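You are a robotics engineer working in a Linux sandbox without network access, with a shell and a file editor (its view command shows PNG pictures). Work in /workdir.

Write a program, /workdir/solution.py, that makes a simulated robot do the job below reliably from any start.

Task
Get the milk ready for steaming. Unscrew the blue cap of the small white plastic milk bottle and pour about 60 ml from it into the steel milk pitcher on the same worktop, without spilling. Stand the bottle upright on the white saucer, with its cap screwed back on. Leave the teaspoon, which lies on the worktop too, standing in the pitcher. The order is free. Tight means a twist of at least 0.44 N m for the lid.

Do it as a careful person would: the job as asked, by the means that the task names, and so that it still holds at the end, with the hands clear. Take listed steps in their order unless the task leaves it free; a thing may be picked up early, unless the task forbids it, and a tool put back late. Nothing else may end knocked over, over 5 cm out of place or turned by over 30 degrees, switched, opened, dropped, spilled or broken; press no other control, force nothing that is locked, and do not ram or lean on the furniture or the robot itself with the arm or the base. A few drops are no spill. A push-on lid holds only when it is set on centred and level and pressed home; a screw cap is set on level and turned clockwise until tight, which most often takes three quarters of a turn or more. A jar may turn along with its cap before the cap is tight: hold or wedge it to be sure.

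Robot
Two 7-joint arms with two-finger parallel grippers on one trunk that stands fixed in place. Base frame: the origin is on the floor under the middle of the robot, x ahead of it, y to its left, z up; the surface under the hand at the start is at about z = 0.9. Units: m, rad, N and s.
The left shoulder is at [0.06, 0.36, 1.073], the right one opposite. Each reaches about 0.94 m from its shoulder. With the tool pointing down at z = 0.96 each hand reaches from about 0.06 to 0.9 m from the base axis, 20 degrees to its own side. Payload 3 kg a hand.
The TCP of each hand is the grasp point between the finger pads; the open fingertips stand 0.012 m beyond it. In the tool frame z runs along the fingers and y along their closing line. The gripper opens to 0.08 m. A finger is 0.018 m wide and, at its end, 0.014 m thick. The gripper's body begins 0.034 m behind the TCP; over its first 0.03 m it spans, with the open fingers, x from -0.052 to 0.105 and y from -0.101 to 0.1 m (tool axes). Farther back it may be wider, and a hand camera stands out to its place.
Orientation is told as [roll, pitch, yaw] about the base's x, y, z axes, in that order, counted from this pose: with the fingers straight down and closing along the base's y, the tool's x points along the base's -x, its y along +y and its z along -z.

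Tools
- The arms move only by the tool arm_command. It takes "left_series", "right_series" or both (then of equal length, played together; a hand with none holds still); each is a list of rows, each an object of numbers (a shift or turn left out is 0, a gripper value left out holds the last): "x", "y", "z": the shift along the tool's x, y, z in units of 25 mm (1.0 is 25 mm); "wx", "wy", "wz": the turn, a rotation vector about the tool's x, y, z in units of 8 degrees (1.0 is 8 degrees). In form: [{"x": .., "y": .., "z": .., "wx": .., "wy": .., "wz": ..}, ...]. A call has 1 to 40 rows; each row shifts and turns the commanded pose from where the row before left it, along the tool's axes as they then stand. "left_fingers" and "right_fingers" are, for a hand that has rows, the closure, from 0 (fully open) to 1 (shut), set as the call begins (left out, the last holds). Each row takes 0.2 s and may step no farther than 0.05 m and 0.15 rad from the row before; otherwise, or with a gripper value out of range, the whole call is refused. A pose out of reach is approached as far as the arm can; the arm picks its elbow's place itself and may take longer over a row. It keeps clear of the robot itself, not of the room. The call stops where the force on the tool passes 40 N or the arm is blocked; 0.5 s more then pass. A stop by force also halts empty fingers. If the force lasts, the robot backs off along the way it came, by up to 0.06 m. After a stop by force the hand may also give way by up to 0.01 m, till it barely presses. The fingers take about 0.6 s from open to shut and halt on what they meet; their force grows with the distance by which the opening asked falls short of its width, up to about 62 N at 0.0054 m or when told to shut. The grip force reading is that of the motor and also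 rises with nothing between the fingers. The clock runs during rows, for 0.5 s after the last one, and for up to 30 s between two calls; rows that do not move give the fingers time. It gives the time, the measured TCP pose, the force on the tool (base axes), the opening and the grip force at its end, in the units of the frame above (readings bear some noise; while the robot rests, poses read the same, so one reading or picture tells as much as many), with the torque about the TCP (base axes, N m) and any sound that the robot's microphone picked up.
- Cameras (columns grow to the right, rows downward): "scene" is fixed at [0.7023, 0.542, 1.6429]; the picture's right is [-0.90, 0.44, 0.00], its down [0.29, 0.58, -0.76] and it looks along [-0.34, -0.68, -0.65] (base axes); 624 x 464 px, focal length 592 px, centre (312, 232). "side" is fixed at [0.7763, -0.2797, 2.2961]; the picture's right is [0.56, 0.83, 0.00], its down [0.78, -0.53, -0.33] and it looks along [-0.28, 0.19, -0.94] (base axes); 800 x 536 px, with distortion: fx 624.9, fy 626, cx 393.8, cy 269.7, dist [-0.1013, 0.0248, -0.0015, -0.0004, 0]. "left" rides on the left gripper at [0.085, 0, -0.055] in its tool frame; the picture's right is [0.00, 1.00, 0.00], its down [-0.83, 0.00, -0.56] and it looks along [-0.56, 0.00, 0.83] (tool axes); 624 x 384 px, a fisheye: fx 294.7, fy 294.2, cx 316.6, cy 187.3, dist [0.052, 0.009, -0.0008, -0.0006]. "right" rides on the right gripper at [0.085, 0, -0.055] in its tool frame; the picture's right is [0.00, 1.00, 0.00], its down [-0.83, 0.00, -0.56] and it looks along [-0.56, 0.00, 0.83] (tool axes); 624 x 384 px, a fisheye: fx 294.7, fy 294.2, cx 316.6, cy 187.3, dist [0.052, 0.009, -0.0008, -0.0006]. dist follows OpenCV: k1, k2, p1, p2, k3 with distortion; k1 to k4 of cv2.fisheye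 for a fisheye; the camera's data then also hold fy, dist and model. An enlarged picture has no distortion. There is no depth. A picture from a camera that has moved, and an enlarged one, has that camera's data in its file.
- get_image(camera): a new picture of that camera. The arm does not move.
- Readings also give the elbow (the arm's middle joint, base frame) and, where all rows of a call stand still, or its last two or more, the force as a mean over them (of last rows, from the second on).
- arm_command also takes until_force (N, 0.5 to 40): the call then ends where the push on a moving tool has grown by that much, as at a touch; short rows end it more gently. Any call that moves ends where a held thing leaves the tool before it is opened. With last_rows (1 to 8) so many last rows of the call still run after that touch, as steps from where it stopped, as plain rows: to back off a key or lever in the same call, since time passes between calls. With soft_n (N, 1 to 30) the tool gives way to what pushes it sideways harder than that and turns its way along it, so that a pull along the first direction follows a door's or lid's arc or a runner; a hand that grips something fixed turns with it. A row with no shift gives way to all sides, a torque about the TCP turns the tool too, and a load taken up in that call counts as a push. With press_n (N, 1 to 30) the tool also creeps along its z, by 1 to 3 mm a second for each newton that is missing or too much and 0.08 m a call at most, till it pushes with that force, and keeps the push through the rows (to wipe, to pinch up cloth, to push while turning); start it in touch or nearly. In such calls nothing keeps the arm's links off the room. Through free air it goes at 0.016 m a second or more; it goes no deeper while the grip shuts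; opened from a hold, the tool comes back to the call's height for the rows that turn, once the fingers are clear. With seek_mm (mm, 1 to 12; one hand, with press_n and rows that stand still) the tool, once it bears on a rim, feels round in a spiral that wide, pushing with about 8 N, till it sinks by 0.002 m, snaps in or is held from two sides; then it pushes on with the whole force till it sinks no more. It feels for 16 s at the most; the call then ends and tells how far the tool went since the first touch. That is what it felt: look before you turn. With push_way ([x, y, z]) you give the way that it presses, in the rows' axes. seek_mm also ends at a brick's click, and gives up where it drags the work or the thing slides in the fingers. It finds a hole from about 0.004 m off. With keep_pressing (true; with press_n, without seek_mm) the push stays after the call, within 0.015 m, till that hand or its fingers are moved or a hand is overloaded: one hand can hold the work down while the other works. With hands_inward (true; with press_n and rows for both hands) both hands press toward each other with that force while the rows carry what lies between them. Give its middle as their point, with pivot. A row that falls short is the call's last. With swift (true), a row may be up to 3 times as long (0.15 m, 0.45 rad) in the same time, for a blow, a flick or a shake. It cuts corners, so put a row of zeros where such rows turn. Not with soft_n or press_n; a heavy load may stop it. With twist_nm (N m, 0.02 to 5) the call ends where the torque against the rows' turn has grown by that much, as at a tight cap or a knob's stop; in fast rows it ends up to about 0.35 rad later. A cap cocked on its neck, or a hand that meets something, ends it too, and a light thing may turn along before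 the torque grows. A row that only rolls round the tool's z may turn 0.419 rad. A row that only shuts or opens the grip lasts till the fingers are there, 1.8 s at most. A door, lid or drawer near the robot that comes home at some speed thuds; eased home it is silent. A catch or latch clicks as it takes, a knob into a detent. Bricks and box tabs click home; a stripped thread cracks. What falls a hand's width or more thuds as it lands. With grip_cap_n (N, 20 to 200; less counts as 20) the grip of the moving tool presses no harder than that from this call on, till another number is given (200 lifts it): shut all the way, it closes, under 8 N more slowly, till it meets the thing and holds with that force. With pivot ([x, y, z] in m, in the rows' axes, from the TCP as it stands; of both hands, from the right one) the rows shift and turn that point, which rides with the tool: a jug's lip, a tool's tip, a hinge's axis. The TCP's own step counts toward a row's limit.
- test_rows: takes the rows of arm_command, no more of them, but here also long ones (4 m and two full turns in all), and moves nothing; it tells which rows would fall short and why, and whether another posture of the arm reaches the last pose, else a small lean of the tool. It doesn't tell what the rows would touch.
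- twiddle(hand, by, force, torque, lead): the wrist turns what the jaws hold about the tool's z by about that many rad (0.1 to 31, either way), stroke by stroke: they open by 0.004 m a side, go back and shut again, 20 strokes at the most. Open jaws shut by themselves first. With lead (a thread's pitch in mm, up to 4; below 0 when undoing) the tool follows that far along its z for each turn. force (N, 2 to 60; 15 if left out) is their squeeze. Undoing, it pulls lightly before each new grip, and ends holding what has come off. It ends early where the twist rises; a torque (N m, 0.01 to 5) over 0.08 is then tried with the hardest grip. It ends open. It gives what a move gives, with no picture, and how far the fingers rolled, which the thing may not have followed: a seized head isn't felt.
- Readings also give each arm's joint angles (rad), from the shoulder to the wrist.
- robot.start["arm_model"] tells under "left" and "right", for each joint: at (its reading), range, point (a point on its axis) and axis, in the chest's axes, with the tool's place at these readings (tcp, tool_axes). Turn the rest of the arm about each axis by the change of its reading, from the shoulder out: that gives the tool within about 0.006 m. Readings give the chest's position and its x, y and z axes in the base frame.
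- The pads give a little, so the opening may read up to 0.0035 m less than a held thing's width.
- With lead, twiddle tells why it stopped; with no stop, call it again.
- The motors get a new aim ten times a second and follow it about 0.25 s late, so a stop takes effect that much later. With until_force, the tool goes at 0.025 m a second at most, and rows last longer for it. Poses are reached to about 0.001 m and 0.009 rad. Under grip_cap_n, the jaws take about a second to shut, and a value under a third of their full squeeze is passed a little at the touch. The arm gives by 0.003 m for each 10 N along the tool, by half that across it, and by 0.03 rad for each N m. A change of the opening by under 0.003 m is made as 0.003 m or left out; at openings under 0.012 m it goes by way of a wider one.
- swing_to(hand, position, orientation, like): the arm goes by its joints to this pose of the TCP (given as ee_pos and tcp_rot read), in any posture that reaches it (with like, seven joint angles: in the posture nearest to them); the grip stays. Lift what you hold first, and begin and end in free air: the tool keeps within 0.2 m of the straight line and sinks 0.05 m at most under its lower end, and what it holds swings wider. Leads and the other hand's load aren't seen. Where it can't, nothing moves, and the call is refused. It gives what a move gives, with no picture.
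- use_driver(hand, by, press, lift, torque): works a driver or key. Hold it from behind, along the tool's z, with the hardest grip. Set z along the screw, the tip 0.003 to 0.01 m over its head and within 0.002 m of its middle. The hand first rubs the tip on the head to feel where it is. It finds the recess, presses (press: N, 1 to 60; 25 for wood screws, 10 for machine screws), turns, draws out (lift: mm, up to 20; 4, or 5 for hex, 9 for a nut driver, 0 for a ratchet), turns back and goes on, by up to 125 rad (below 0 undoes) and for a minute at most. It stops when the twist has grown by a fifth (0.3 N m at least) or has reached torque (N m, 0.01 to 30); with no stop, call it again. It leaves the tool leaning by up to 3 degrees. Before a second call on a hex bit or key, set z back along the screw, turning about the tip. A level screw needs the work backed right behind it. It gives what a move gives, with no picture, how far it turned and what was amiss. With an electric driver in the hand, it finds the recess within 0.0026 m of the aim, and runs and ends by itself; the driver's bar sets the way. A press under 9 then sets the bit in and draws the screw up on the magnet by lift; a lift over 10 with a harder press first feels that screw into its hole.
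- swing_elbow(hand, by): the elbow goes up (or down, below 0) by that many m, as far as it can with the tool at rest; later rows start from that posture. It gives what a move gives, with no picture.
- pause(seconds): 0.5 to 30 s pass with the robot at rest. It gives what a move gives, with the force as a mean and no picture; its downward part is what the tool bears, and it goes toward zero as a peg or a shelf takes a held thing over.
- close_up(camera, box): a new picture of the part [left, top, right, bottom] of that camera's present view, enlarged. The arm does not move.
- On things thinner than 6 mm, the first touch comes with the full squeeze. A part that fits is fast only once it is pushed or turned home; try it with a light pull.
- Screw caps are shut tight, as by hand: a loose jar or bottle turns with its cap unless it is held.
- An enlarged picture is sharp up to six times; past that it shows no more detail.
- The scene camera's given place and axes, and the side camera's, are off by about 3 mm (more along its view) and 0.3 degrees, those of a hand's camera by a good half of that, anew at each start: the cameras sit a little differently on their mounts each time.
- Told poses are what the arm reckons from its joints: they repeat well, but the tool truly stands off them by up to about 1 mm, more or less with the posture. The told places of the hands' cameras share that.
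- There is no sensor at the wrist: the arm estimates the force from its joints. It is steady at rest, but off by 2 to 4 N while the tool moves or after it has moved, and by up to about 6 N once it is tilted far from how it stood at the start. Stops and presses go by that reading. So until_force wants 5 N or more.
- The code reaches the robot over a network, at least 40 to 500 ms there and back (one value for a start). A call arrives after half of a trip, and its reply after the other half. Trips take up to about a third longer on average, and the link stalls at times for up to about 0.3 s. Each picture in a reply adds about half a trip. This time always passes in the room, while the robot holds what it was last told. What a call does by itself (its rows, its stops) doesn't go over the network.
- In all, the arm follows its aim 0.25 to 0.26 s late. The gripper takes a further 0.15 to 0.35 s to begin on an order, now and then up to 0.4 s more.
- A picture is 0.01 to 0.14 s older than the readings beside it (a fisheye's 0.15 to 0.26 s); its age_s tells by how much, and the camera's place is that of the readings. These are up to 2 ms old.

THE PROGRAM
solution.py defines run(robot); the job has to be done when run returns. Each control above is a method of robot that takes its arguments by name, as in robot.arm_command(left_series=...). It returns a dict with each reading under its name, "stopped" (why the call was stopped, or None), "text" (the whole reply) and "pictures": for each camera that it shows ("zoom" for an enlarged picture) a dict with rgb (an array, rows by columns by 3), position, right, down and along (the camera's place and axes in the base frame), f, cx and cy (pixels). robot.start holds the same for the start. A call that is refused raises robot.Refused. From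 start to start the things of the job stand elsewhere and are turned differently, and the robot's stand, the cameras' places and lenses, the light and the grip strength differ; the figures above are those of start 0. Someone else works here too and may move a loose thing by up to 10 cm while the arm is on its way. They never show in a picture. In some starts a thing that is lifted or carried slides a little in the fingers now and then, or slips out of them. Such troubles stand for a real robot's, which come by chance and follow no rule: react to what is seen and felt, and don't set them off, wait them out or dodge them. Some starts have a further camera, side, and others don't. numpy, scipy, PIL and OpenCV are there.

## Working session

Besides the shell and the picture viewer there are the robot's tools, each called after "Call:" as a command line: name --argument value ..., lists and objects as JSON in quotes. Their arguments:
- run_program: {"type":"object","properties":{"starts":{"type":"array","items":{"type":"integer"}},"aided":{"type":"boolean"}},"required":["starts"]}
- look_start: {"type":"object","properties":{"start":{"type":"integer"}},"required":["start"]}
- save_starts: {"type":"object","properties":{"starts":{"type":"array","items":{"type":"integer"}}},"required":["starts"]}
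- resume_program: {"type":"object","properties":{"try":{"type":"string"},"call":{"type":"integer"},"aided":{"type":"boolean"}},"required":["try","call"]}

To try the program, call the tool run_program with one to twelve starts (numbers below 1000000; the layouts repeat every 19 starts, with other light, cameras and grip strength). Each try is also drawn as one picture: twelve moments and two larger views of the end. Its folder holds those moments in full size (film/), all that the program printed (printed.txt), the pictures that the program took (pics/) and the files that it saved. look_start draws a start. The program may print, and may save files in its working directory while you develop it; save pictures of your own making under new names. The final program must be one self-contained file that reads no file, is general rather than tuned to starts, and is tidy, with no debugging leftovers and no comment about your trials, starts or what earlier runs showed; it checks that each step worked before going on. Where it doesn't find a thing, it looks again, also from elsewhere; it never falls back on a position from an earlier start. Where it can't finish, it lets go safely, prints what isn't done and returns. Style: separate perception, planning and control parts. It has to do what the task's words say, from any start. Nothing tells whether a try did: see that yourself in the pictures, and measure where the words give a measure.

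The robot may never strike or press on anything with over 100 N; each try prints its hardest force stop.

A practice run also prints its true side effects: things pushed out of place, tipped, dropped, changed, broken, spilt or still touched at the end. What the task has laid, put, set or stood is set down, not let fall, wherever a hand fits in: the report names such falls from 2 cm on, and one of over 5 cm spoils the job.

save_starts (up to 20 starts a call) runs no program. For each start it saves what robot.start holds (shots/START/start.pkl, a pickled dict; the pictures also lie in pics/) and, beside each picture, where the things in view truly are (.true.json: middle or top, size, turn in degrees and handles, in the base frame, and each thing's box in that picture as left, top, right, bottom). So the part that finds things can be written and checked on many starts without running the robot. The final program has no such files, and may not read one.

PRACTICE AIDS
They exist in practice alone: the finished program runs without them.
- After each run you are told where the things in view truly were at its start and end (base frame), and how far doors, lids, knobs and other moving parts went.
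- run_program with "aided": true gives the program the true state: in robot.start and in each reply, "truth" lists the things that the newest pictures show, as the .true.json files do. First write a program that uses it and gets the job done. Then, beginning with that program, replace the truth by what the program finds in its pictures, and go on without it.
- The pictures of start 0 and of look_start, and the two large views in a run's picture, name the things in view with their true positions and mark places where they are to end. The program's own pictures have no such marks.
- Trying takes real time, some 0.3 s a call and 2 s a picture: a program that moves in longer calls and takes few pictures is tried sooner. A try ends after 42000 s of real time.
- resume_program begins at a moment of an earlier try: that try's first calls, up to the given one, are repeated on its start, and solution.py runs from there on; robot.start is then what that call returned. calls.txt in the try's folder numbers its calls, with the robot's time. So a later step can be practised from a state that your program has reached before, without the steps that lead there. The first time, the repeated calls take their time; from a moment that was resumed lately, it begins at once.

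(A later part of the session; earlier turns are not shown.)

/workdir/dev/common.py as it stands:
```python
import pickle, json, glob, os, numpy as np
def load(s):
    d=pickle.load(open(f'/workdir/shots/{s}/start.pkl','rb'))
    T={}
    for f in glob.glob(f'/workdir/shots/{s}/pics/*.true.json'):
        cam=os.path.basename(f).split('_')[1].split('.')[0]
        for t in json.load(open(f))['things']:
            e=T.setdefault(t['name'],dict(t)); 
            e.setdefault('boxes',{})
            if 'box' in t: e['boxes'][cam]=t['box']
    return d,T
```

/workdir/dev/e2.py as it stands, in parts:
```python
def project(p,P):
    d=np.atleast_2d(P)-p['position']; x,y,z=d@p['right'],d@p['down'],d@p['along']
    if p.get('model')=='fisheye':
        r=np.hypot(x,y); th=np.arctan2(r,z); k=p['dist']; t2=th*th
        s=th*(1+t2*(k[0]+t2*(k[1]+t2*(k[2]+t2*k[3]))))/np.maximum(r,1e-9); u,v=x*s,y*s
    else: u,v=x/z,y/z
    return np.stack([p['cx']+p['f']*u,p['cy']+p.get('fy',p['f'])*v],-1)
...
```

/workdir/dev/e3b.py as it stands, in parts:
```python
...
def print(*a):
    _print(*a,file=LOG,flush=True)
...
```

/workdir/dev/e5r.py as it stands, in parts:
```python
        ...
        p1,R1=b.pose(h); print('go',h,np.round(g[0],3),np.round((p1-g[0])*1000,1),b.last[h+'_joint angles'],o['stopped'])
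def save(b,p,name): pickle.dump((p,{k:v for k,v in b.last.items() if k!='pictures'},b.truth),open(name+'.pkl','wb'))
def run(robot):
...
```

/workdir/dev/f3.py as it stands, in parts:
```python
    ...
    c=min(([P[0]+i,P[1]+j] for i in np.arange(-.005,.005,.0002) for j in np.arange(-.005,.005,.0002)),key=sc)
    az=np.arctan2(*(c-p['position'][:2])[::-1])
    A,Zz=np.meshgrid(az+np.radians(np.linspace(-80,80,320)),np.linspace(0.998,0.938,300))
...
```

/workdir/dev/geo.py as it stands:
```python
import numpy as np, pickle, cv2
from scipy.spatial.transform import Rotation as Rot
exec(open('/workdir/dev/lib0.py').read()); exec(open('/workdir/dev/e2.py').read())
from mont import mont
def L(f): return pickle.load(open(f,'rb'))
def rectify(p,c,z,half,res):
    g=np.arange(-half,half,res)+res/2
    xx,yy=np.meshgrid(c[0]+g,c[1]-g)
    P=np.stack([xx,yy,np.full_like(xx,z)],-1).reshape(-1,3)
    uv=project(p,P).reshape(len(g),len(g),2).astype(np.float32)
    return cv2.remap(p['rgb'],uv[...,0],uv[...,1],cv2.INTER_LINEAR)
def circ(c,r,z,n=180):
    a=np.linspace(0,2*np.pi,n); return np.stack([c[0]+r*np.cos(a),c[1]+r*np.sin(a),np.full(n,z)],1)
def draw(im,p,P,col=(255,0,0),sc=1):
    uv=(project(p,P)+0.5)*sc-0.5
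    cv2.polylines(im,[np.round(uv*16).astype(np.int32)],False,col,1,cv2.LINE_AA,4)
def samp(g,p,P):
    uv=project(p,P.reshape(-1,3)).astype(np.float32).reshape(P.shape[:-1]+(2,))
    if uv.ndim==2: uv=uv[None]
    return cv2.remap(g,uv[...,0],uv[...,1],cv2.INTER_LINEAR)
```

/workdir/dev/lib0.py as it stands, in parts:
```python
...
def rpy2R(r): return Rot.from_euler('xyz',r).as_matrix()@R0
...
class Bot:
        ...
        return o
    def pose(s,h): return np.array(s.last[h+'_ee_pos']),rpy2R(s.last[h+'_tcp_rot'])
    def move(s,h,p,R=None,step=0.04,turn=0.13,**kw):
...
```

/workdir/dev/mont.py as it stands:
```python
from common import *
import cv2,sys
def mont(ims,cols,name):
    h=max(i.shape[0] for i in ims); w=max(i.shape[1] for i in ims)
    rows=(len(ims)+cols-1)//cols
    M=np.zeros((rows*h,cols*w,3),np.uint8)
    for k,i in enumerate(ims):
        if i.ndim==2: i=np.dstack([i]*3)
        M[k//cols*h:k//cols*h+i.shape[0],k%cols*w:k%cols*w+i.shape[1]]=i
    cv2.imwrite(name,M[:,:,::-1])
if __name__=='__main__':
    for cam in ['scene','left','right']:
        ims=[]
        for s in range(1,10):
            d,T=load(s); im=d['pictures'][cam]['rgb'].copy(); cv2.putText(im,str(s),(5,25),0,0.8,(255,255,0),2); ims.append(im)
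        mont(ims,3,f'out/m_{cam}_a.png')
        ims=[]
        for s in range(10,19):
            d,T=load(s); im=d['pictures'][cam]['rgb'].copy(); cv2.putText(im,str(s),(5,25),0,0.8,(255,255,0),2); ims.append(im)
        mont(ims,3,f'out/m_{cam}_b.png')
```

View /workdir/dev/out/a.png

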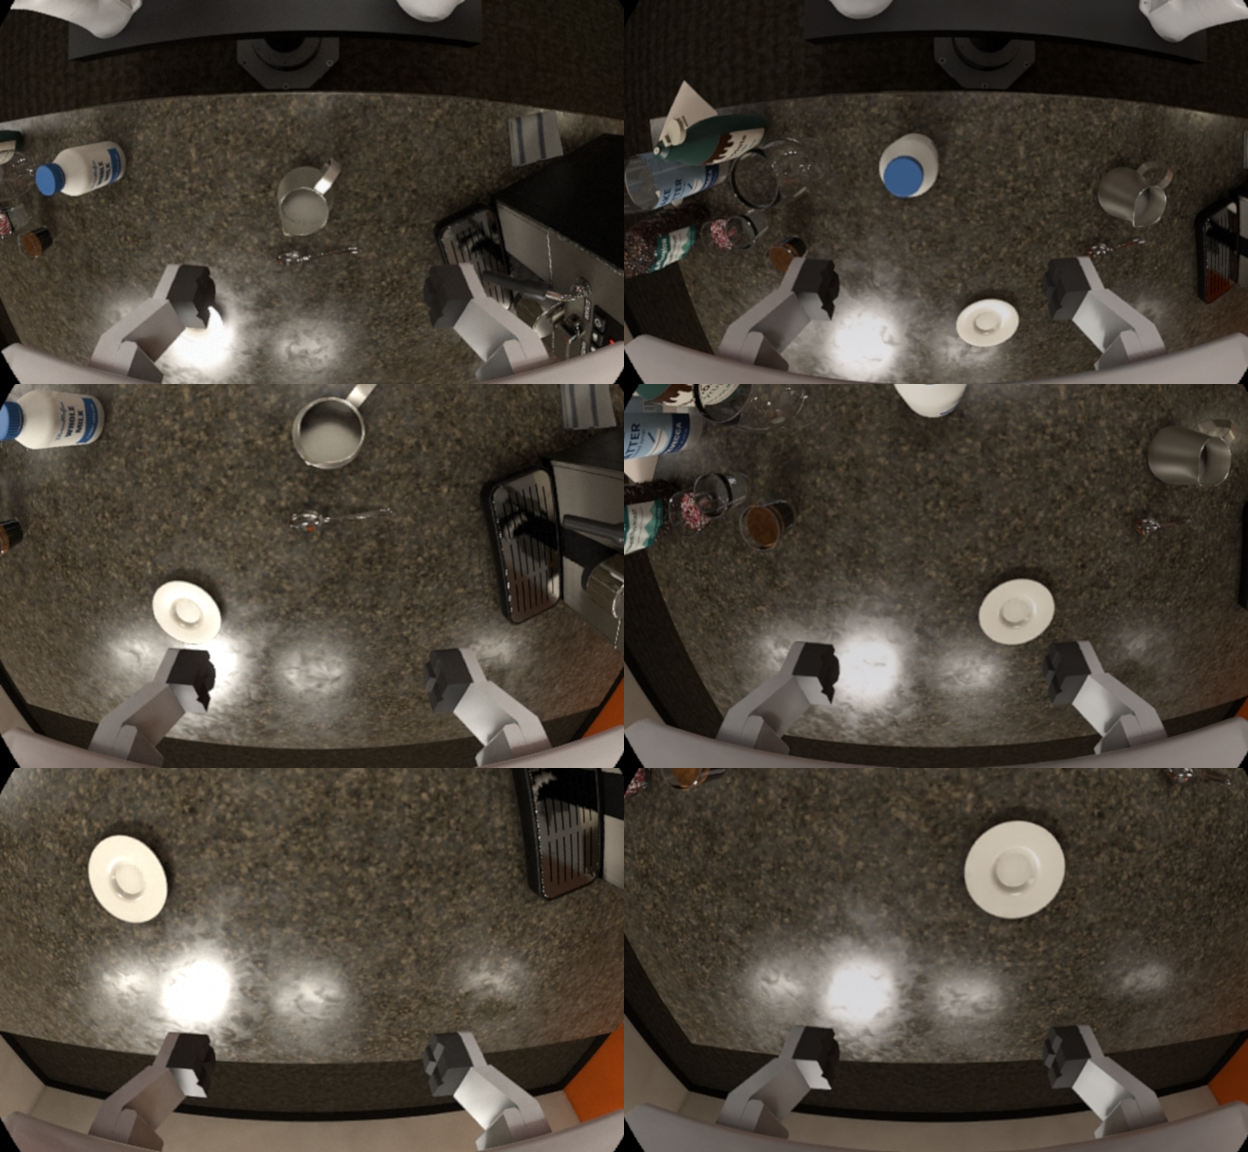

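View /workdir/dev/out/b.png

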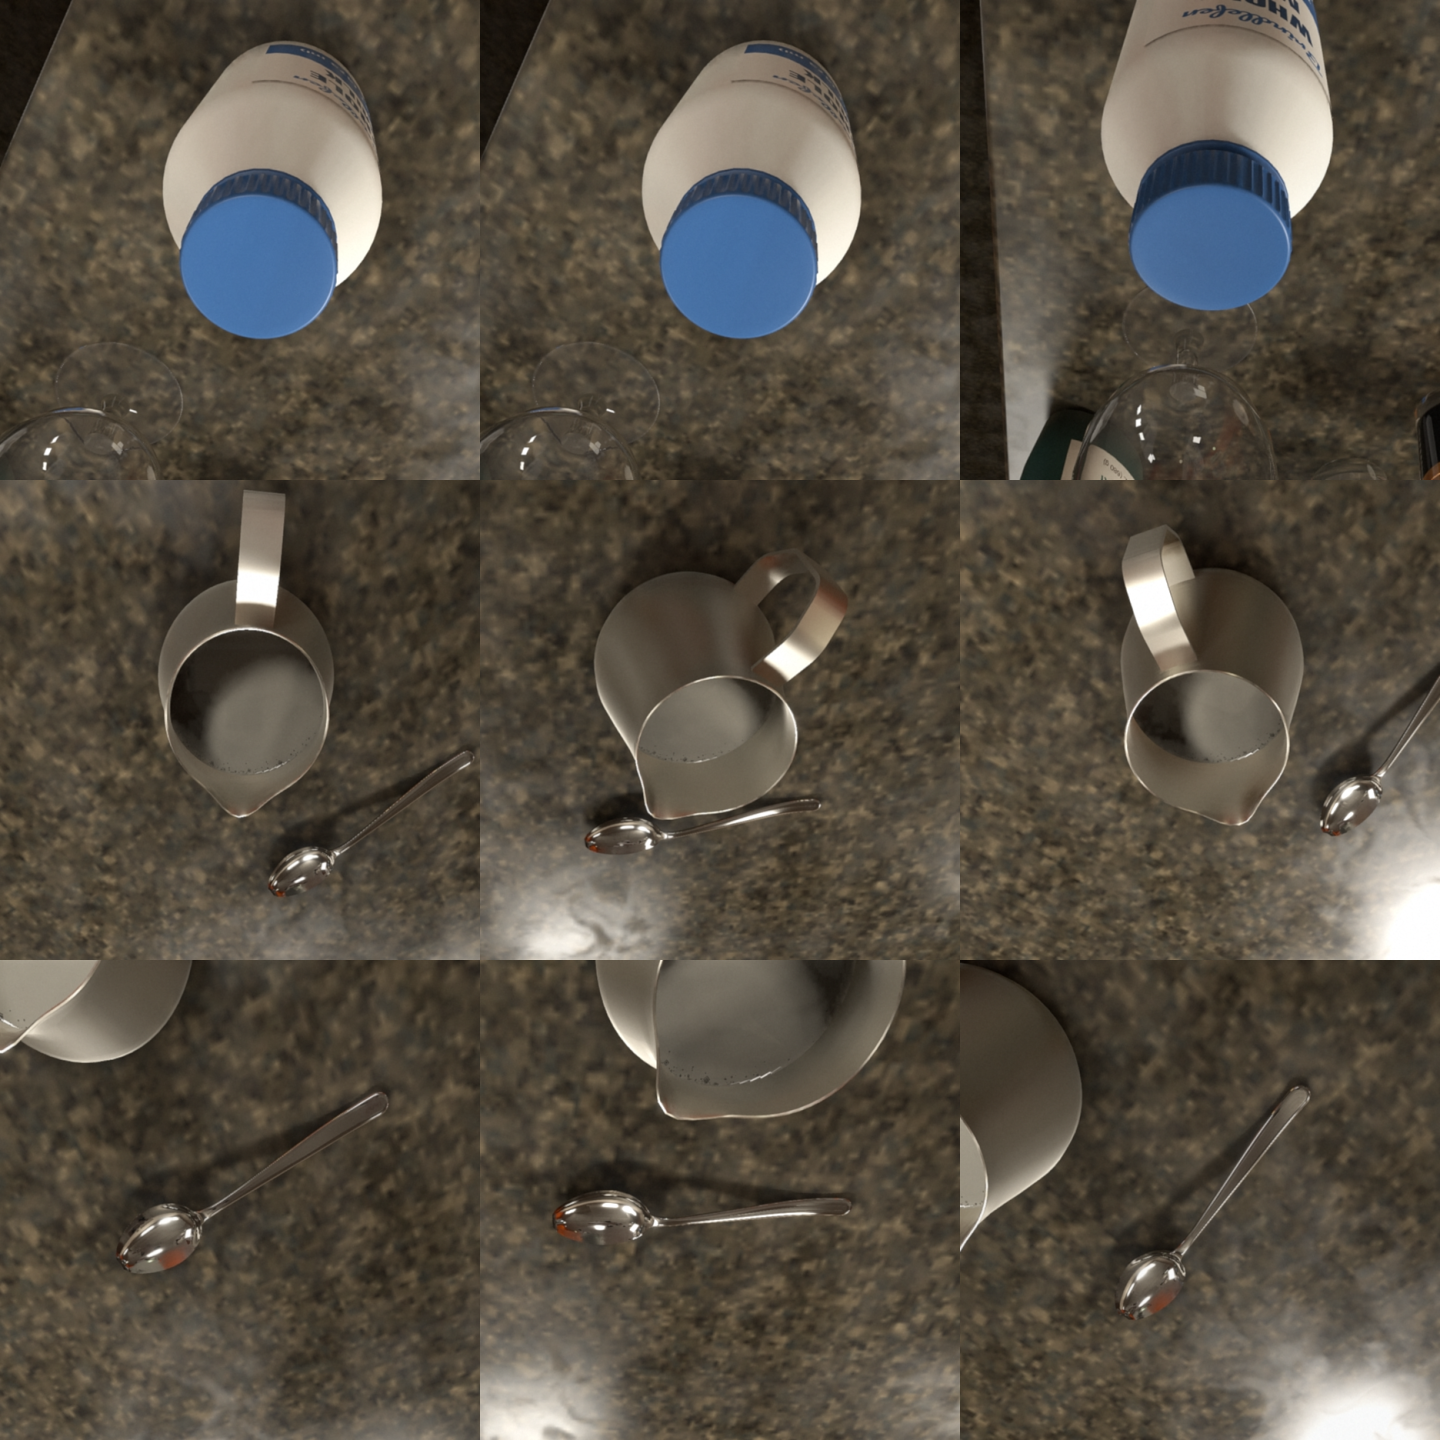

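```bash
cd /workdir/dev; cat > v2.py <<'E'
from common import *
for s in range(19):
    d,T=load(s)
    def g(n): return T.get(n)
    sp=g('teaspoon'); out=f'{s:2d} '
    for n in('milk bottle','milk pitcher','saucer','teaspoon'):
        t=g(n)
        if t is None: out+=f'{n[-6:]} none | '; continue
        c=np.array(t['centre'][:2]); out+=f"({c[0]:.2f},{c[1]:+.2f}) {t['yaw']:+4.0f} L{np.linalg.norm(c-[.06,.36]):.2f} R{np.linalg.norm(c-[.06,-.36]):.2f} | "
    w=g('drip tray'); out+=str(w and w['centre'][:2])
    print(out)
print(d['arm_model']['left']); print(d['arm_model']['right']['range'])
E
python3 v2.py
```

```text
 0 (0.46,-0.16) -157 L0.65 R0.45 | (0.35,-0.01) -156 L0.47 R0.45 | (0.66,-0.16)  +23 L0.80 R0.63 | (0.74,-0.02)  -20 L0.77 R0.76 | None
 1 (0.48,-0.15) -143 L0.66 R0.47 | (0.38,+0.01)  +15 L0.47 R0.49 | (0.68,-0.22)  +91 L0.85 R0.64 | (0.55,+0.07)  +97 L0.57 R0.65 | None
 2 (0.40,-0.24) +164 L0.69 R0.36 | (0.45,+0.12)  -36 L0.45 R0.62 | (0.72,-0.11)   +5 L0.81 R0.70 | (0.57,+0.13)  -85 L0.56 R0.71 | None
 3 (0.43,-0.11)  +63 L0.60 R0.45 | (0.44,+0.12) -119 L0.45 R0.61 | (0.60,-0.16)  +42 L0.75 R0.58 | (0.63,+0.05) +141 L0.65 R0.71 | None
 4 (0.41,-0.24)  -13 L0.70 R0.37 | (0.49,+0.06)   +8 L0.52 R0.60 | (0.66,-0.13)  +67 L0.77 R0.64 | (0.42,-0.09) +121 L0.58 R0.46 | None
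 5 (0.44,-0.15)  +41 L0.63 R0.44 | (0.42,+0.19) -159 L0.39 R0.66 | (0.68,-0.13)  -16 L0.79 R0.66 | (0.61,+0.12)  +60 L0.59 R0.73 | None
 6 (0.39,-0.19)  -82 L0.64 R0.38 | (0.63,+0.17)  +93 L0.61 R0.78 | (0.62,-0.28)  -42 L0.85 R0.57 | (0.47,+0.04)   -4 L0.52 R0.57 | None
 7 (0.46,-0.18) -138 L0.67 R0.44 | (0.58,+0.14)  +29 L0.57 R0.72 | (0.77,-0.13)  -69 L0.86 R0.75 | (0.89,+0.21)  +70 L0.85 R1.01 | None
 8 (0.40,-0.24) -176 L0.69 R0.36 | (0.54,-0.09) +113 L0.66 R0.56 | (0.71,-0.18)  +90 L0.85 R0.68 | (0.86,+0.18) -118 L0.82 R0.97 | None
 9 (0.47,-0.13)  -86 L0.64 R0.47 | (0.53,+0.04) +150 L0.57 R0.62 | (0.73,-0.12) +135 L0.83 R0.72 | (0.70,+0.20) -150 L0.66 R0.85 | None
10 (0.42,-0.17)  +50 L0.65 R0.41 | (0.35,+0.05) +105 L0.42 R0.51 | (0.70,-0.01)  +88 L0.74 R0.72 | (0.57,+0.10)  +62 L0.58 R0.69 | None
11 (0.46,-0.20) -159 L0.69 R0.43 | (0.39,+0.02) -177 L0.47 R0.50 | (0.71,-0.25) -156 L0.89 R0.66 | (0.59,+0.20)  +11 L0.55 R0.77 | None
12 (0.51,-0.15)  -96 L0.68 R0.49 | (0.62,-0.03)   -3 L0.68 R0.65 | (0.65,-0.24)  -66 L0.84 R0.60 | (0.63,+0.16) +131 L0.61 R0.77 | None
13 (0.40,-0.11) -170 L0.58 R0.42 | (0.53,+0.11) -123 L0.53 R0.66 | (0.59,-0.06)  +86 L0.68 R0.61 | (0.68,+0.12)  +44 L0.66 R0.78 | [0.543, 0.451]
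14 (0.44,-0.17)  +88 L0.65 R0.42 | (0.39,+0.16) +111 L0.38 R0.61 | (0.69,-0.13)   +7 L0.80 R0.67 | (0.87,+0.17)  -52 L0.83 R0.97 | None
15 (0.61,-0.06)   -8 L0.69 R0.63 | (0.52,+0.10)  +52 L0.52 R0.65 | (0.74,-0.07) -103 L0.80 R0.74 | (0.78,+0.14) +167 L0.75 R0.88 | None
16 (0.55,-0.09) -108 L0.67 R0.56 | (0.44,+0.19) +124 L0.41 R0.67 | (0.69,-0.09)  -69 L0.78 R0.69 | (0.90,+0.07) +165 L0.89 R0.94 | [0.643, 0.451]
17 (0.52,-0.09)   -7 L0.64 R0.53 | (0.65,+0.20) -103 L0.61 R0.81 | (0.68,-0.17) +140 L0.81 R0.64 | (0.56,+0.14)  +93 L0.55 R0.71 | [0.593, 0.501]
18 (0.50,-0.16) +158 L0.68 R0.49 | (0.39,+0.07)  -78 L0.44 R0.54 | (0.68,-0.32)  +20 L0.92 R0.62 | (0.53,+0.20)  +35 L0.50 R0.73 | None
{'at': [0.28117, 0.1028, 0.10001, 1.49749, -0.01012, 1.5413, 0.37978], 'range': [[-2.86234, 2.86234], [-1.72788, 1.72788], [-2.86234, 2.86234], [0.10472, 3.03687], [-2.86234, 2.86234], [-0.57596, 3.12414], [-3.64774, 2.07694]], 'point': [[0.06, 0.36, 0.0], [0.06, 0.36, 0.0], [0.0912, 0.351, 0.3143], [0.1673, 0.3204, 0.3059], [0.5262, 0.1776, 0.3772], [0.5262, 0.1776, 0.3772], [0.6079, 0.1448, 0.2703]], 'axis': [[0.0, 0.0, -1.0], [0.2775, 0.9607, 0.0], [-0.0987, 0.0285, -0.9947], [0.3715, 0.9284, -0.0103], [-0.9279, 0.3717, 0.029], [0.3718, 0.9283, -0.0001], [-0.0004, 0.0003, 1.0]], 'slides': [False, False, False, False, False, False, False], 'tcp': [0.608, 0.1448, 0.1703], 'tool_axes': [[-1.0, 0.0012, -0.0004], [0.0012, 1.0, -0.0003], [0.0004, -0.0003, -1.0]]}
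[[-2.86234, 2.86234], [-1.72788, 1.72788], [-2.86234, 2.86234], [0.10472, 3.03687], [-2.86234, 2.86234], [-0.57596, 3.12414], [-3.64774, 2.07694]]
```

```bash
cd /workdir/dev; cat > v3.py <<'E'
from geo import *
import sys
for s in (7,17):
    ims=[]
    for n in ['z0left','z1left','z2left','z0right','z1right','z2right']:
        p,_,_=L(f'../runs/006_start{s}/{n}.pkl'); ims.append(cv2.resize(p['rgb'],None,fx=.8,fy=.8,interpolation=cv2.INTER_AREA))
    mont(ims,3,f'out/{"a" if s==7 else "b"}.png')
E
python3 v3.py
```

```text
(no output)
```

View /workdir/dev/out/a.png

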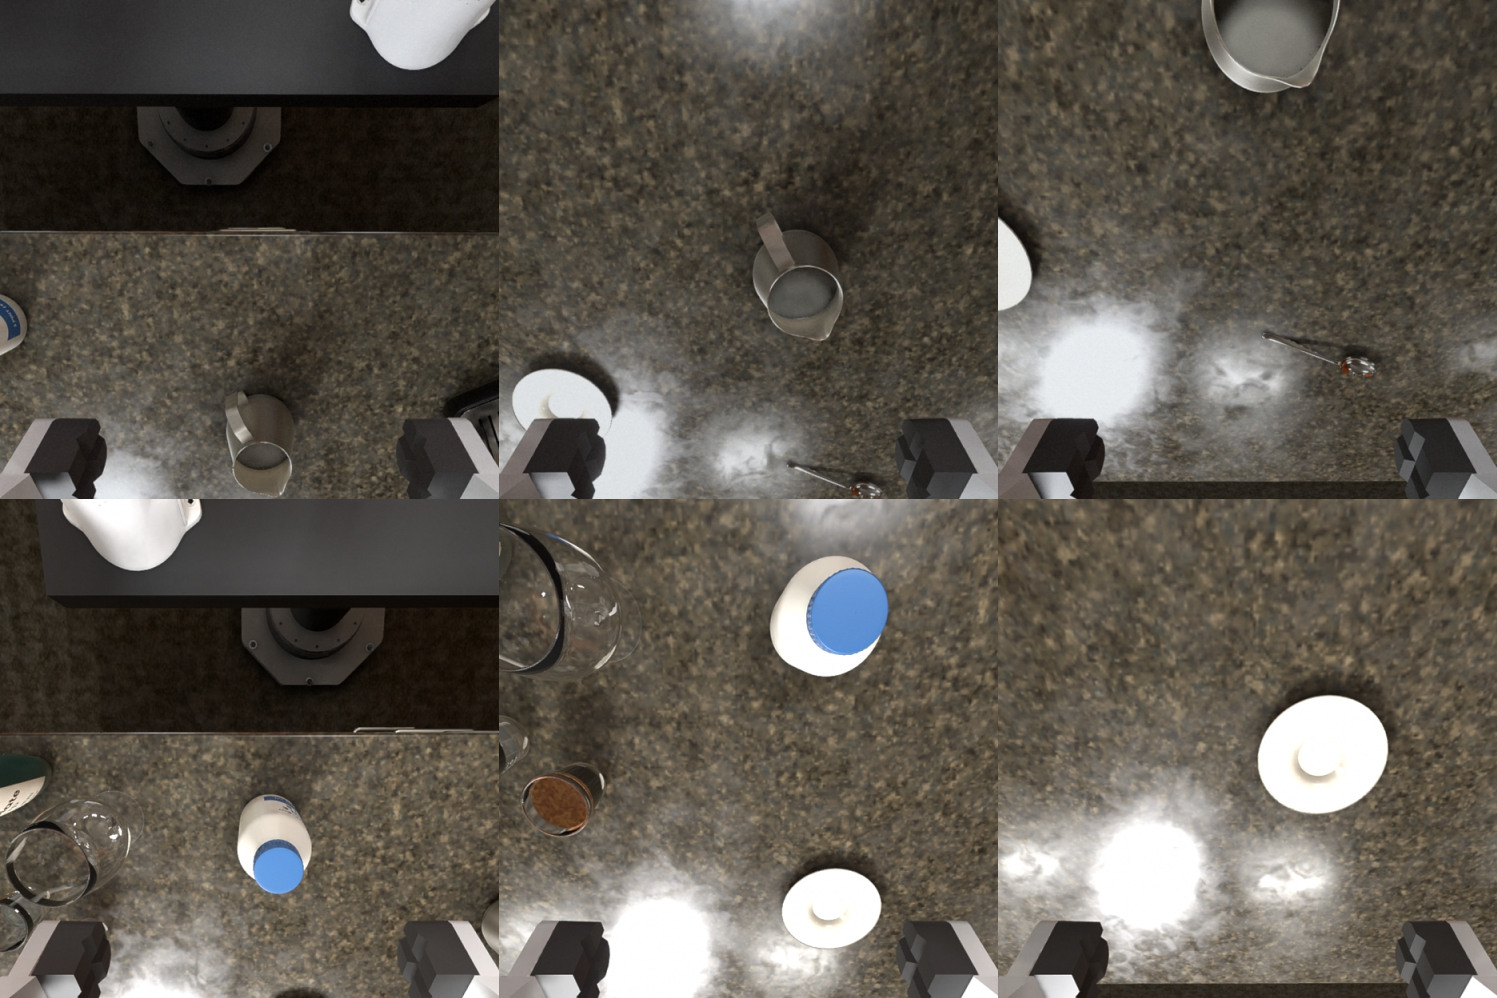

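```bash
cd /workdir/dev; cat > f4.py <<'E'
from geo import *
import glob
SS=[1,2,4,6,7,8,11,16,17,18]
out=[]
for s in SS:
    for n in ['sp0','sp1','sp2','pit0','pit1','pit2','z1left','z2left','z1right']:
        p,_,T=L(f'../runs/006_start{s}/{n}.pkl'); 
        if 'teaspoon' not in T: continue
        t=T['teaspoon']; c=np.array(t['centre']); a=np.radians(t['yaw']); u=np.array([np.cos(a),np.sin(a),0]); w=np.cross(Z,u)
        uv=project(p,np.array([c+u*.075,c-u*.075])); H,W=p['rgb'].shape[:2]
        if (uv<0).any() or (uv[:,0]>W).any() or (uv[:,1]>H).any(): continue
        d=p['position']-c; out.append((np.degrees(np.arctan2(d@w,d[2])),s,n,p,c,u,w))
out.sort(key=lambda x:x[0]); print([(round(o[0]),o[1],o[2]) for o in out])
ims=[]
for ang,s,n,p,c,u,w in out[:3]+out[-4:]:
    S,Zz=np.meshgrid(np.arange(-.08,.08,.0002),np.arange(0.935,0.885,-.0002))
    im=samp(p['rgb'],p,np.r_[c[:2],0]+S[...,None]*u+Zz[...,None]*Z); im=np.clip(im*1.6,0,255).astype(np.uint8)
    for z in(0.9,0.91,0.92): im[int((0.935-z)/.0002),::10]=(255,0,0)
    cv2.putText(im,f'{s} {n} {ang:.0f}',(3,14),0,.5,(255,255,0),1); ims.append(im)
for ang,s,n,p,c,u,w in sorted([o for o in out if o[2][:2]=='sp'],key=lambda x:abs(x[0]))[:3]:
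    S,Zz=np.meshgrid(np.arange(-.08,.08,.0002),np.arange(0.025,-0.025,-.0002))
    im=samp(p['rgb'],p,c+S[...,None]*u+Zz[...,None]*w); im=np.clip(im*1.6,0,255).astype(np.uint8)
    im[::50,::50]=(255,0,0); im[1::50,::50]=(255,0,0);im[::50,1::50]=(255,0,0)
    cv2.putText(im,f'{s} {n} {ang:.0f}',(3,14),0,.5,(255,255,0),1); ims.append(im)
mont(ims,2,'out/a.png')
E
python3 f4.py
```

```text
[(-39, 2, 'pit1'), (-39, 8, 'z1left'), (-38, 8, 'sp2'), (-31, 8, 'z2left'), (-31, 8, 'sp1'), (-29, 8, 'sp0'), (-28, 2, 'sp1'), (-17, 16, 'sp2'), (-15, 2, 'sp2'), (-14, 2, 'z1left'), (-13, 11, 'sp1'), (-12, 11, 'z1left'), (-10, 2, 'sp0'), (-10, 6, 'sp1'), (-10, 4, 'sp2'), (-7, 18, 'z1left'), (-3, 16, 'sp0'), (1, 18, 'sp1'), (2, 4, 'sp0'), (2, 16, 'z2left'), (4, 11, 'sp0'), (6, 6, 'sp0'), (9, 1, 'sp0'), (9, 6, 'z1left'), (9, 18, 'sp0'), (10, 1, 'z1left'), (10, 17, 'sp0'), (12, 1, 'sp2'), (12, 11, 'sp2'), (13, 17, 'z1left'), (16, 17, 'sp2'), (19, 18, 'sp2'), (21, 16, 'sp1'), (24, 6, 'sp2'), (26, 4, 'sp1'), (27, 17, 'sp1'), (29, 1, 'sp1'), (32, 7, 'sp0'), (35, 7, 'z2left'), (36, 7, 'sp1'), (40, 7, 'sp2'), (43, 7, 'z1left'), (45, 1, 'pit1')]
```

View /workdir/dev/out/a.png

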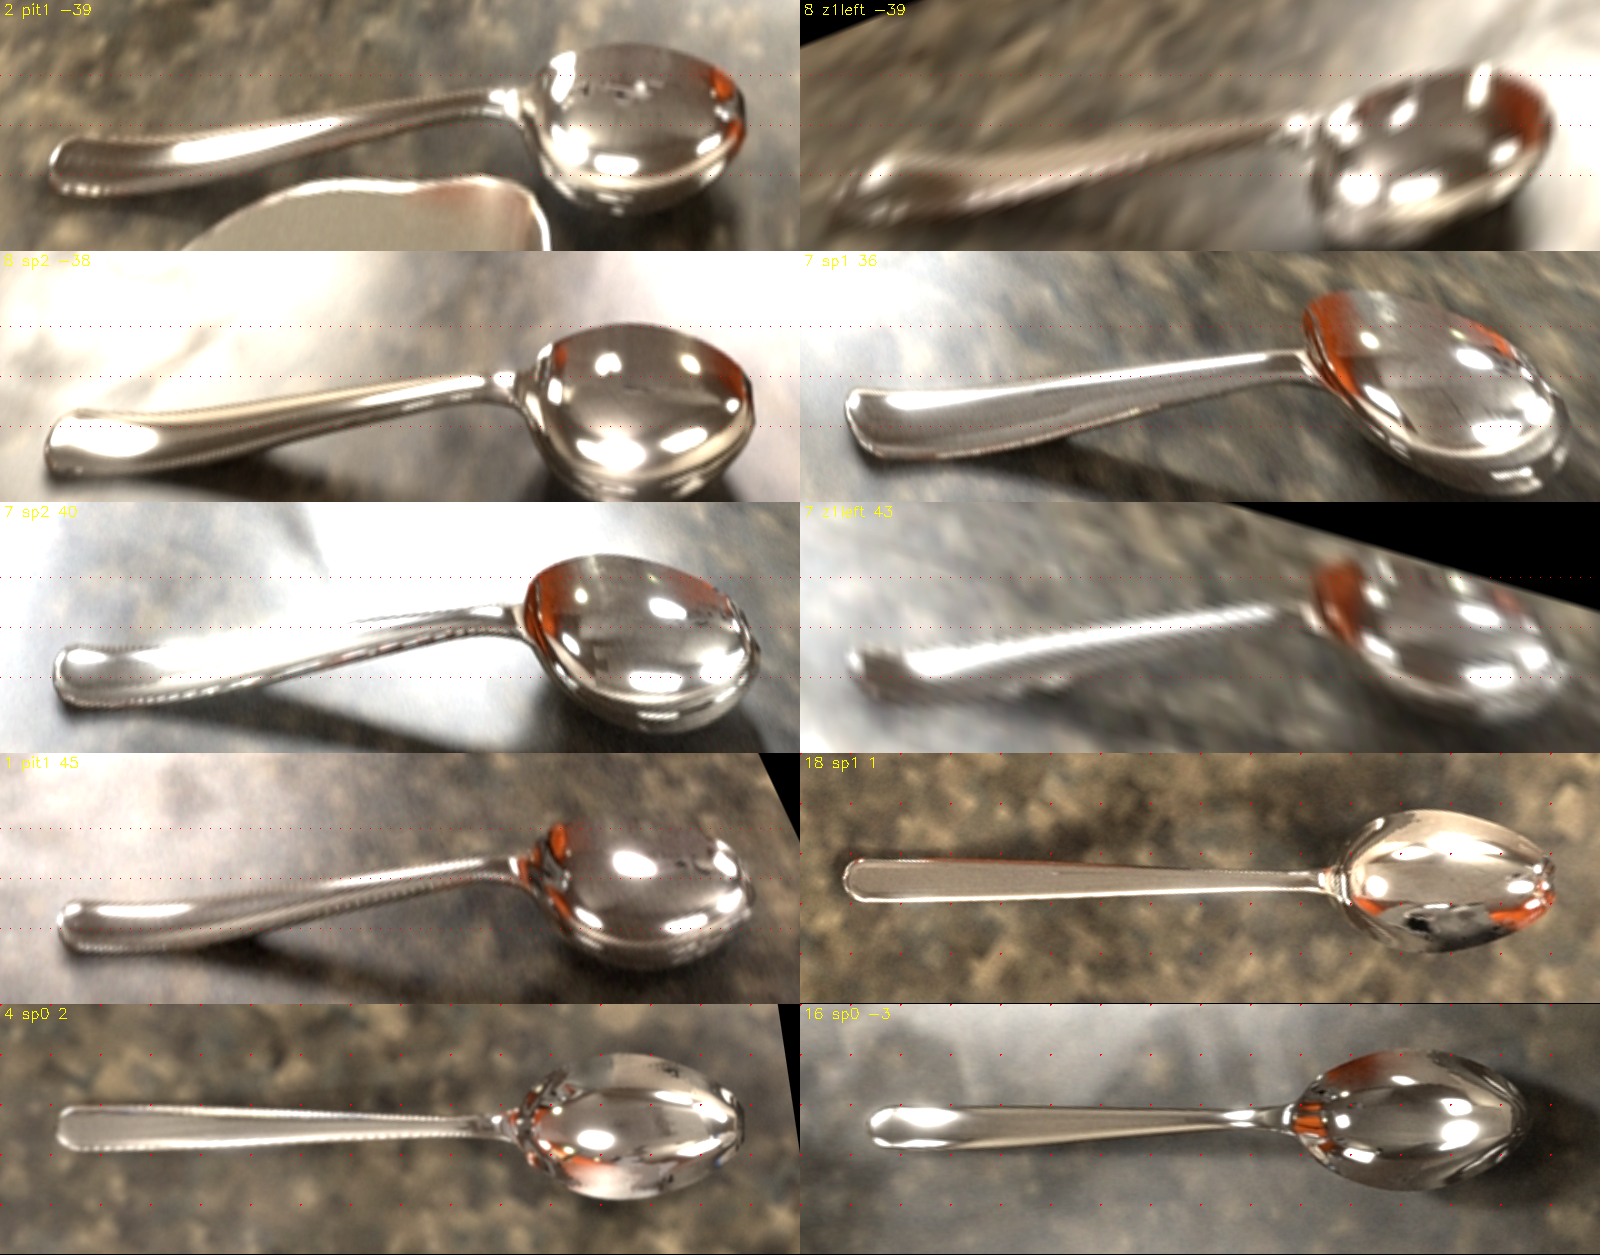

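```bash
cd /workdir; ls runs/004_start0/pics runs/005_start0/pics runs/004_start0/film | head -70; cd dev; cat > v4.py <<'E'
from geo import *
from common import load
ims=[]
for s in range(19):
    d,T=load(s); p=d['pictures']['scene']
    for h in('left','right'):
        c=np.array(d[h+'_ee_pos']); R=rpy2R(d[h+'_tcp_rot']); u=project(p,c-R[:,2]*0.06)[0]; dist=(c-p['position'])@p['along']; r=int(0.14*p['f']/dist)
        H,W=p['rgb'].shape[:2]
        if dist>0.2 and r*0.6<u[0]<W-r*.6 and r*.6<u[1]<H-r*.6:
            sc=400/(2*r); M=np.array([[sc,0,200-sc*u[0]],[0,sc,200-sc*u[1]]])
            im=cv2.warpAffine(p['rgb'],M,(400,400),flags=cv2.INTER_CUBIC)
            for z in(-.034,):
                B=np.array([[-.052,-.1,z],[.105,-.1,z],[.105,.1,z],[-.052,.1,z],[-.052,-.1,z]])@R.T+c
                uv=project(p,B)*sc+M[:,2]; cv2.polylines(im,[uv.astype(np.int32)],False,(255,0,0),1)
            cv2.putText(im,f'{s}{h}',(3,14),0,.5,(255,255,0),1); ims.append((r,im))
ims.sort(key=lambda x:-x[0]); print(len(ims))
mont([i for _,i in ims[:12]],4,'out/a.png')
E
python3 v4.py
```

```text
runs/004_start0/film:
00_0s.png
01_5s.png
02_5s.png
03_11s.png
04_19s.png
05_19s.png
06_20s.png
07_20s.png
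08_26s.png
09_60s.png
10_60s.png
11_60s.png

runs/004_start0/pics:
000_left.json
000_left.png
000_right.json
000_right.png
000_scene.json
000_scene.png
000_side.json
000_side.png
003_left.json
003_left.png
006_left.json
006_left.png
010_left.json
010_left.png
016_right.json
016_right.png
017_scene.json
017_scene.png
019_right.json
019_right.png
022_right.json
022_right.png
025_left.json
025_left.png
026_side.json
026_side.png

runs/005_start0/pics:
026_left.json
026_left.png
028_left.json
028_left.png
032_left.json
032_left.png
033_zoom.json
033_zoom.png
038_zoom.json
038_zoom.png
042_scene.json
042_scene.png
043_left.json
043_left.png
045_zoom.json
045_zoom.png
047_zoom.json
047_zoom.png
050_zoom.json
050_zoom.png
052_zoom.json
052_zoom.png
054_zoom.json
054_zoom.png
057_zoom.json
057_zoom.png
059_zoom.json
26
```

View /workdir/dev/out/a.png

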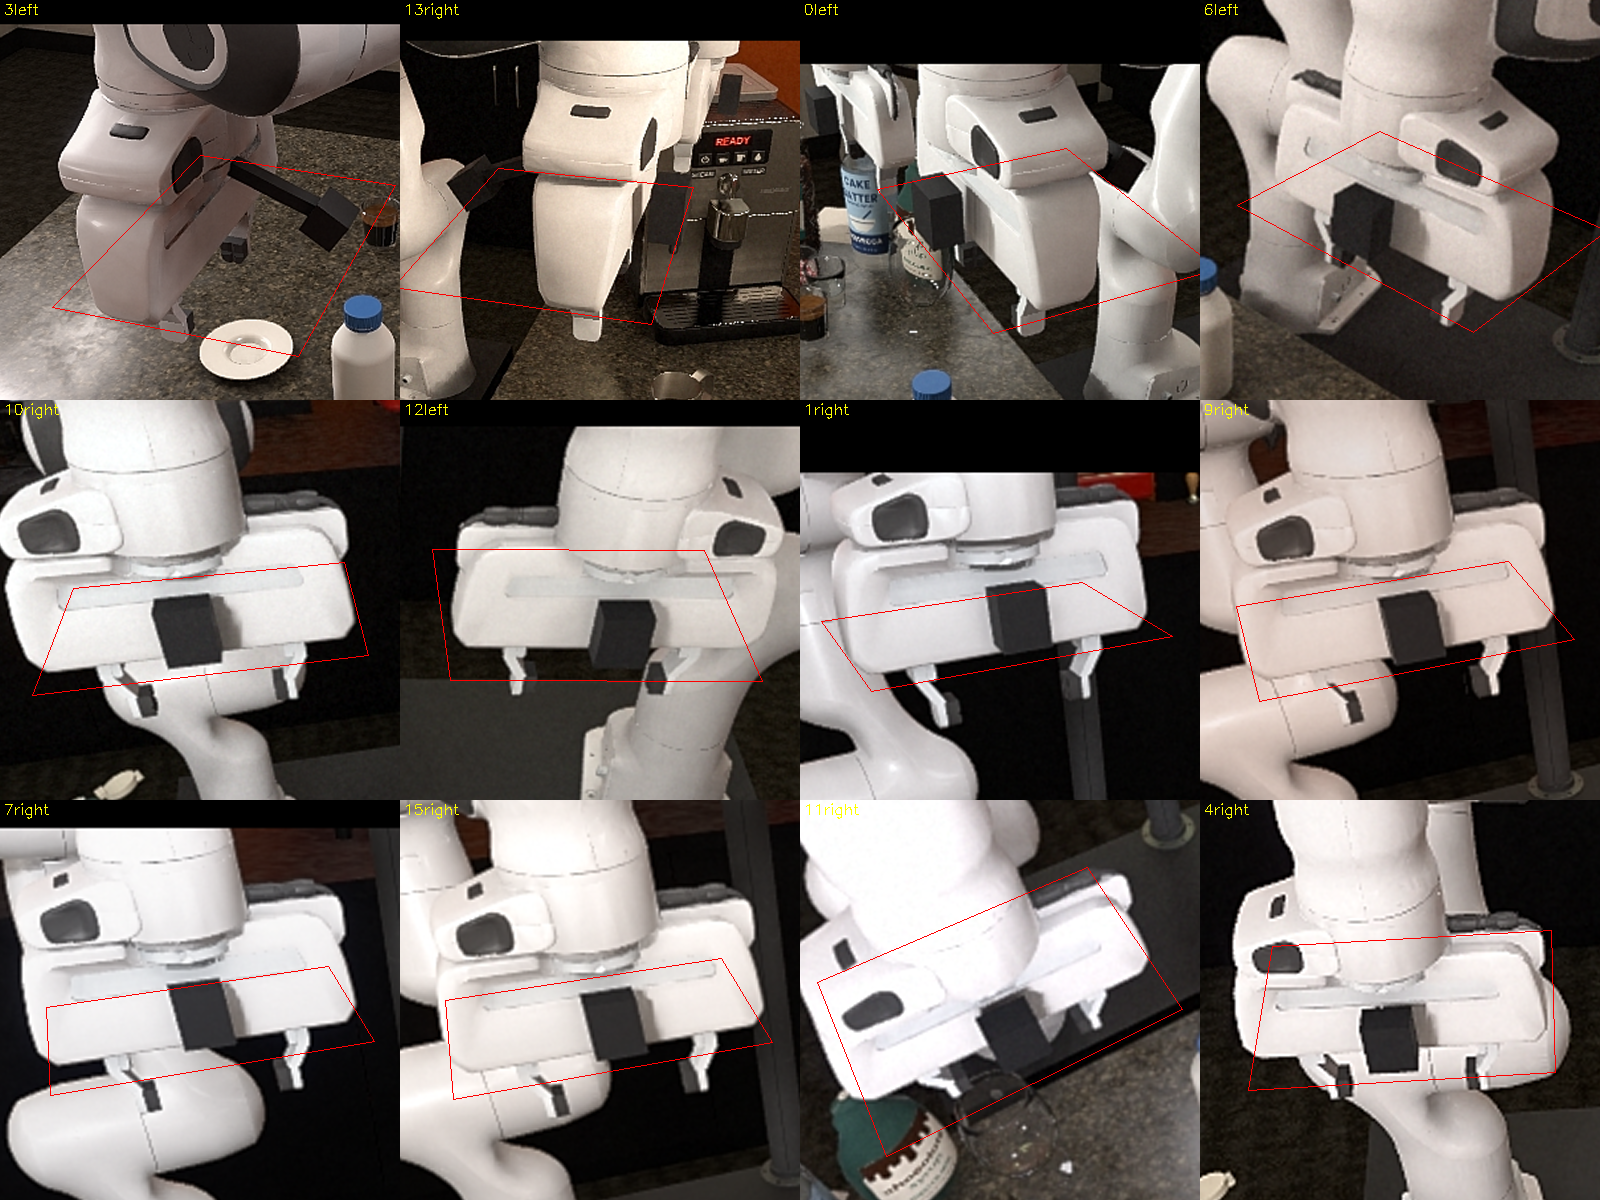

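```bash
cd /workdir/dev; cat > f5.py <<'E'
from geo import *
import itertools,time,sys
res=0.0015
xs=np.arange(0.2,1.1,res); ys=np.arange(-0.7,0.6,res)
GX,GY=np.meshgrid(xs,ys,indexing='ij'); G=np.stack([GX,GY,np.full_like(GX,0.9)],-1)
def blur(a,s): return cv2.GaussianBlur(a,(0,0),s)
ims=[]
for s in map(int,sys.argv[1:]):
    V=[L(f'../runs/006_start{s}/s{k}{h}.pkl')[0] for k in range(3) for h in('left','right')]
    st=L(f'../runs/006_start{s}/start.pkl'); V+=[st['pictures']['left'],st['pictures']['right']]
    t0=time.time(); B=[]
    for p in V:
        g=np.log(p['rgb'].astype(np.float32).mean(2)+8)
        r=samp(g,p,G); ok=samp(np.ones_like(g),p,G)>0.99
        b=blur(r,1.2)-blur(r,4); b=b/np.sqrt(blur(b*b,4)+1e-4); b*=cv2.erode(ok.astype(np.uint8),np.ones((9,9)))
        B.append(b)
    seen=np.zeros((len(V),)+GX.shape,np.float32)
    for i,j in itertools.combinations(range(len(V)),2):
        n=blur(B[i]*B[j],5)/np.sqrt((blur(B[i]**2,5)+.05)*(blur(B[j]**2,5)+.05))
        seen[i]=np.maximum(seen[i],n); seen[j]=np.maximum(seen[j],n)
        if s==int(sys.argv[1]) and j<6:
            (dx,dy),r=cv2.phaseCorrelate(B[i],B[j]); print(i,j,np.round([dx*1.5,dy*1.5,r],2),end='; ')
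    print(time.time()-t0)
    ims.append(np.clip(seen.max(0)*255,0,255).astype(np.uint8)[::-1,::-1])
    if len(sys.argv)==2:
        ims+=[np.clip(seen[i]*255,0,255).astype(np.uint8)[::-1,::-1] for i in(0,2,4)]
mont(ims,2,'out/a.png')
E
python3 f5.py 2 7 17 18
```

```text
0 1 [-3.2969e+02  4.0500e+00 -2.0000e-02]; 0 2 [-0.1   1.59  0.46]; 0 3 [-2.02 -0.76  0.23]; 0 4 [0.52 0.83 0.17]; 0 5 [-1.08  1.03  0.13]; 1 2 [1.17 4.58 0.28]; 1 3 [-1.62  1.83  0.37]; 1 4 [1.38 4.98 0.15]; 1 5 [-1.53  3.71  0.16]; 2 3 [-3.3342e+02 -2.6000e-01 -4.0000e-02]; 2 4 [0.69 0.3  0.42]; 2 5 [-1.03 -0.3   0.27]; 3 4 [2.12 4.28 0.35]; 3 5 [-0.02  2.94  0.47]; 4 5 [-3.3237e+02  2.4100e+00 -2.0000e-02]; 0.9833583831787109
0.8091902732849121
0.8803770542144775
0.8289914131164551
```

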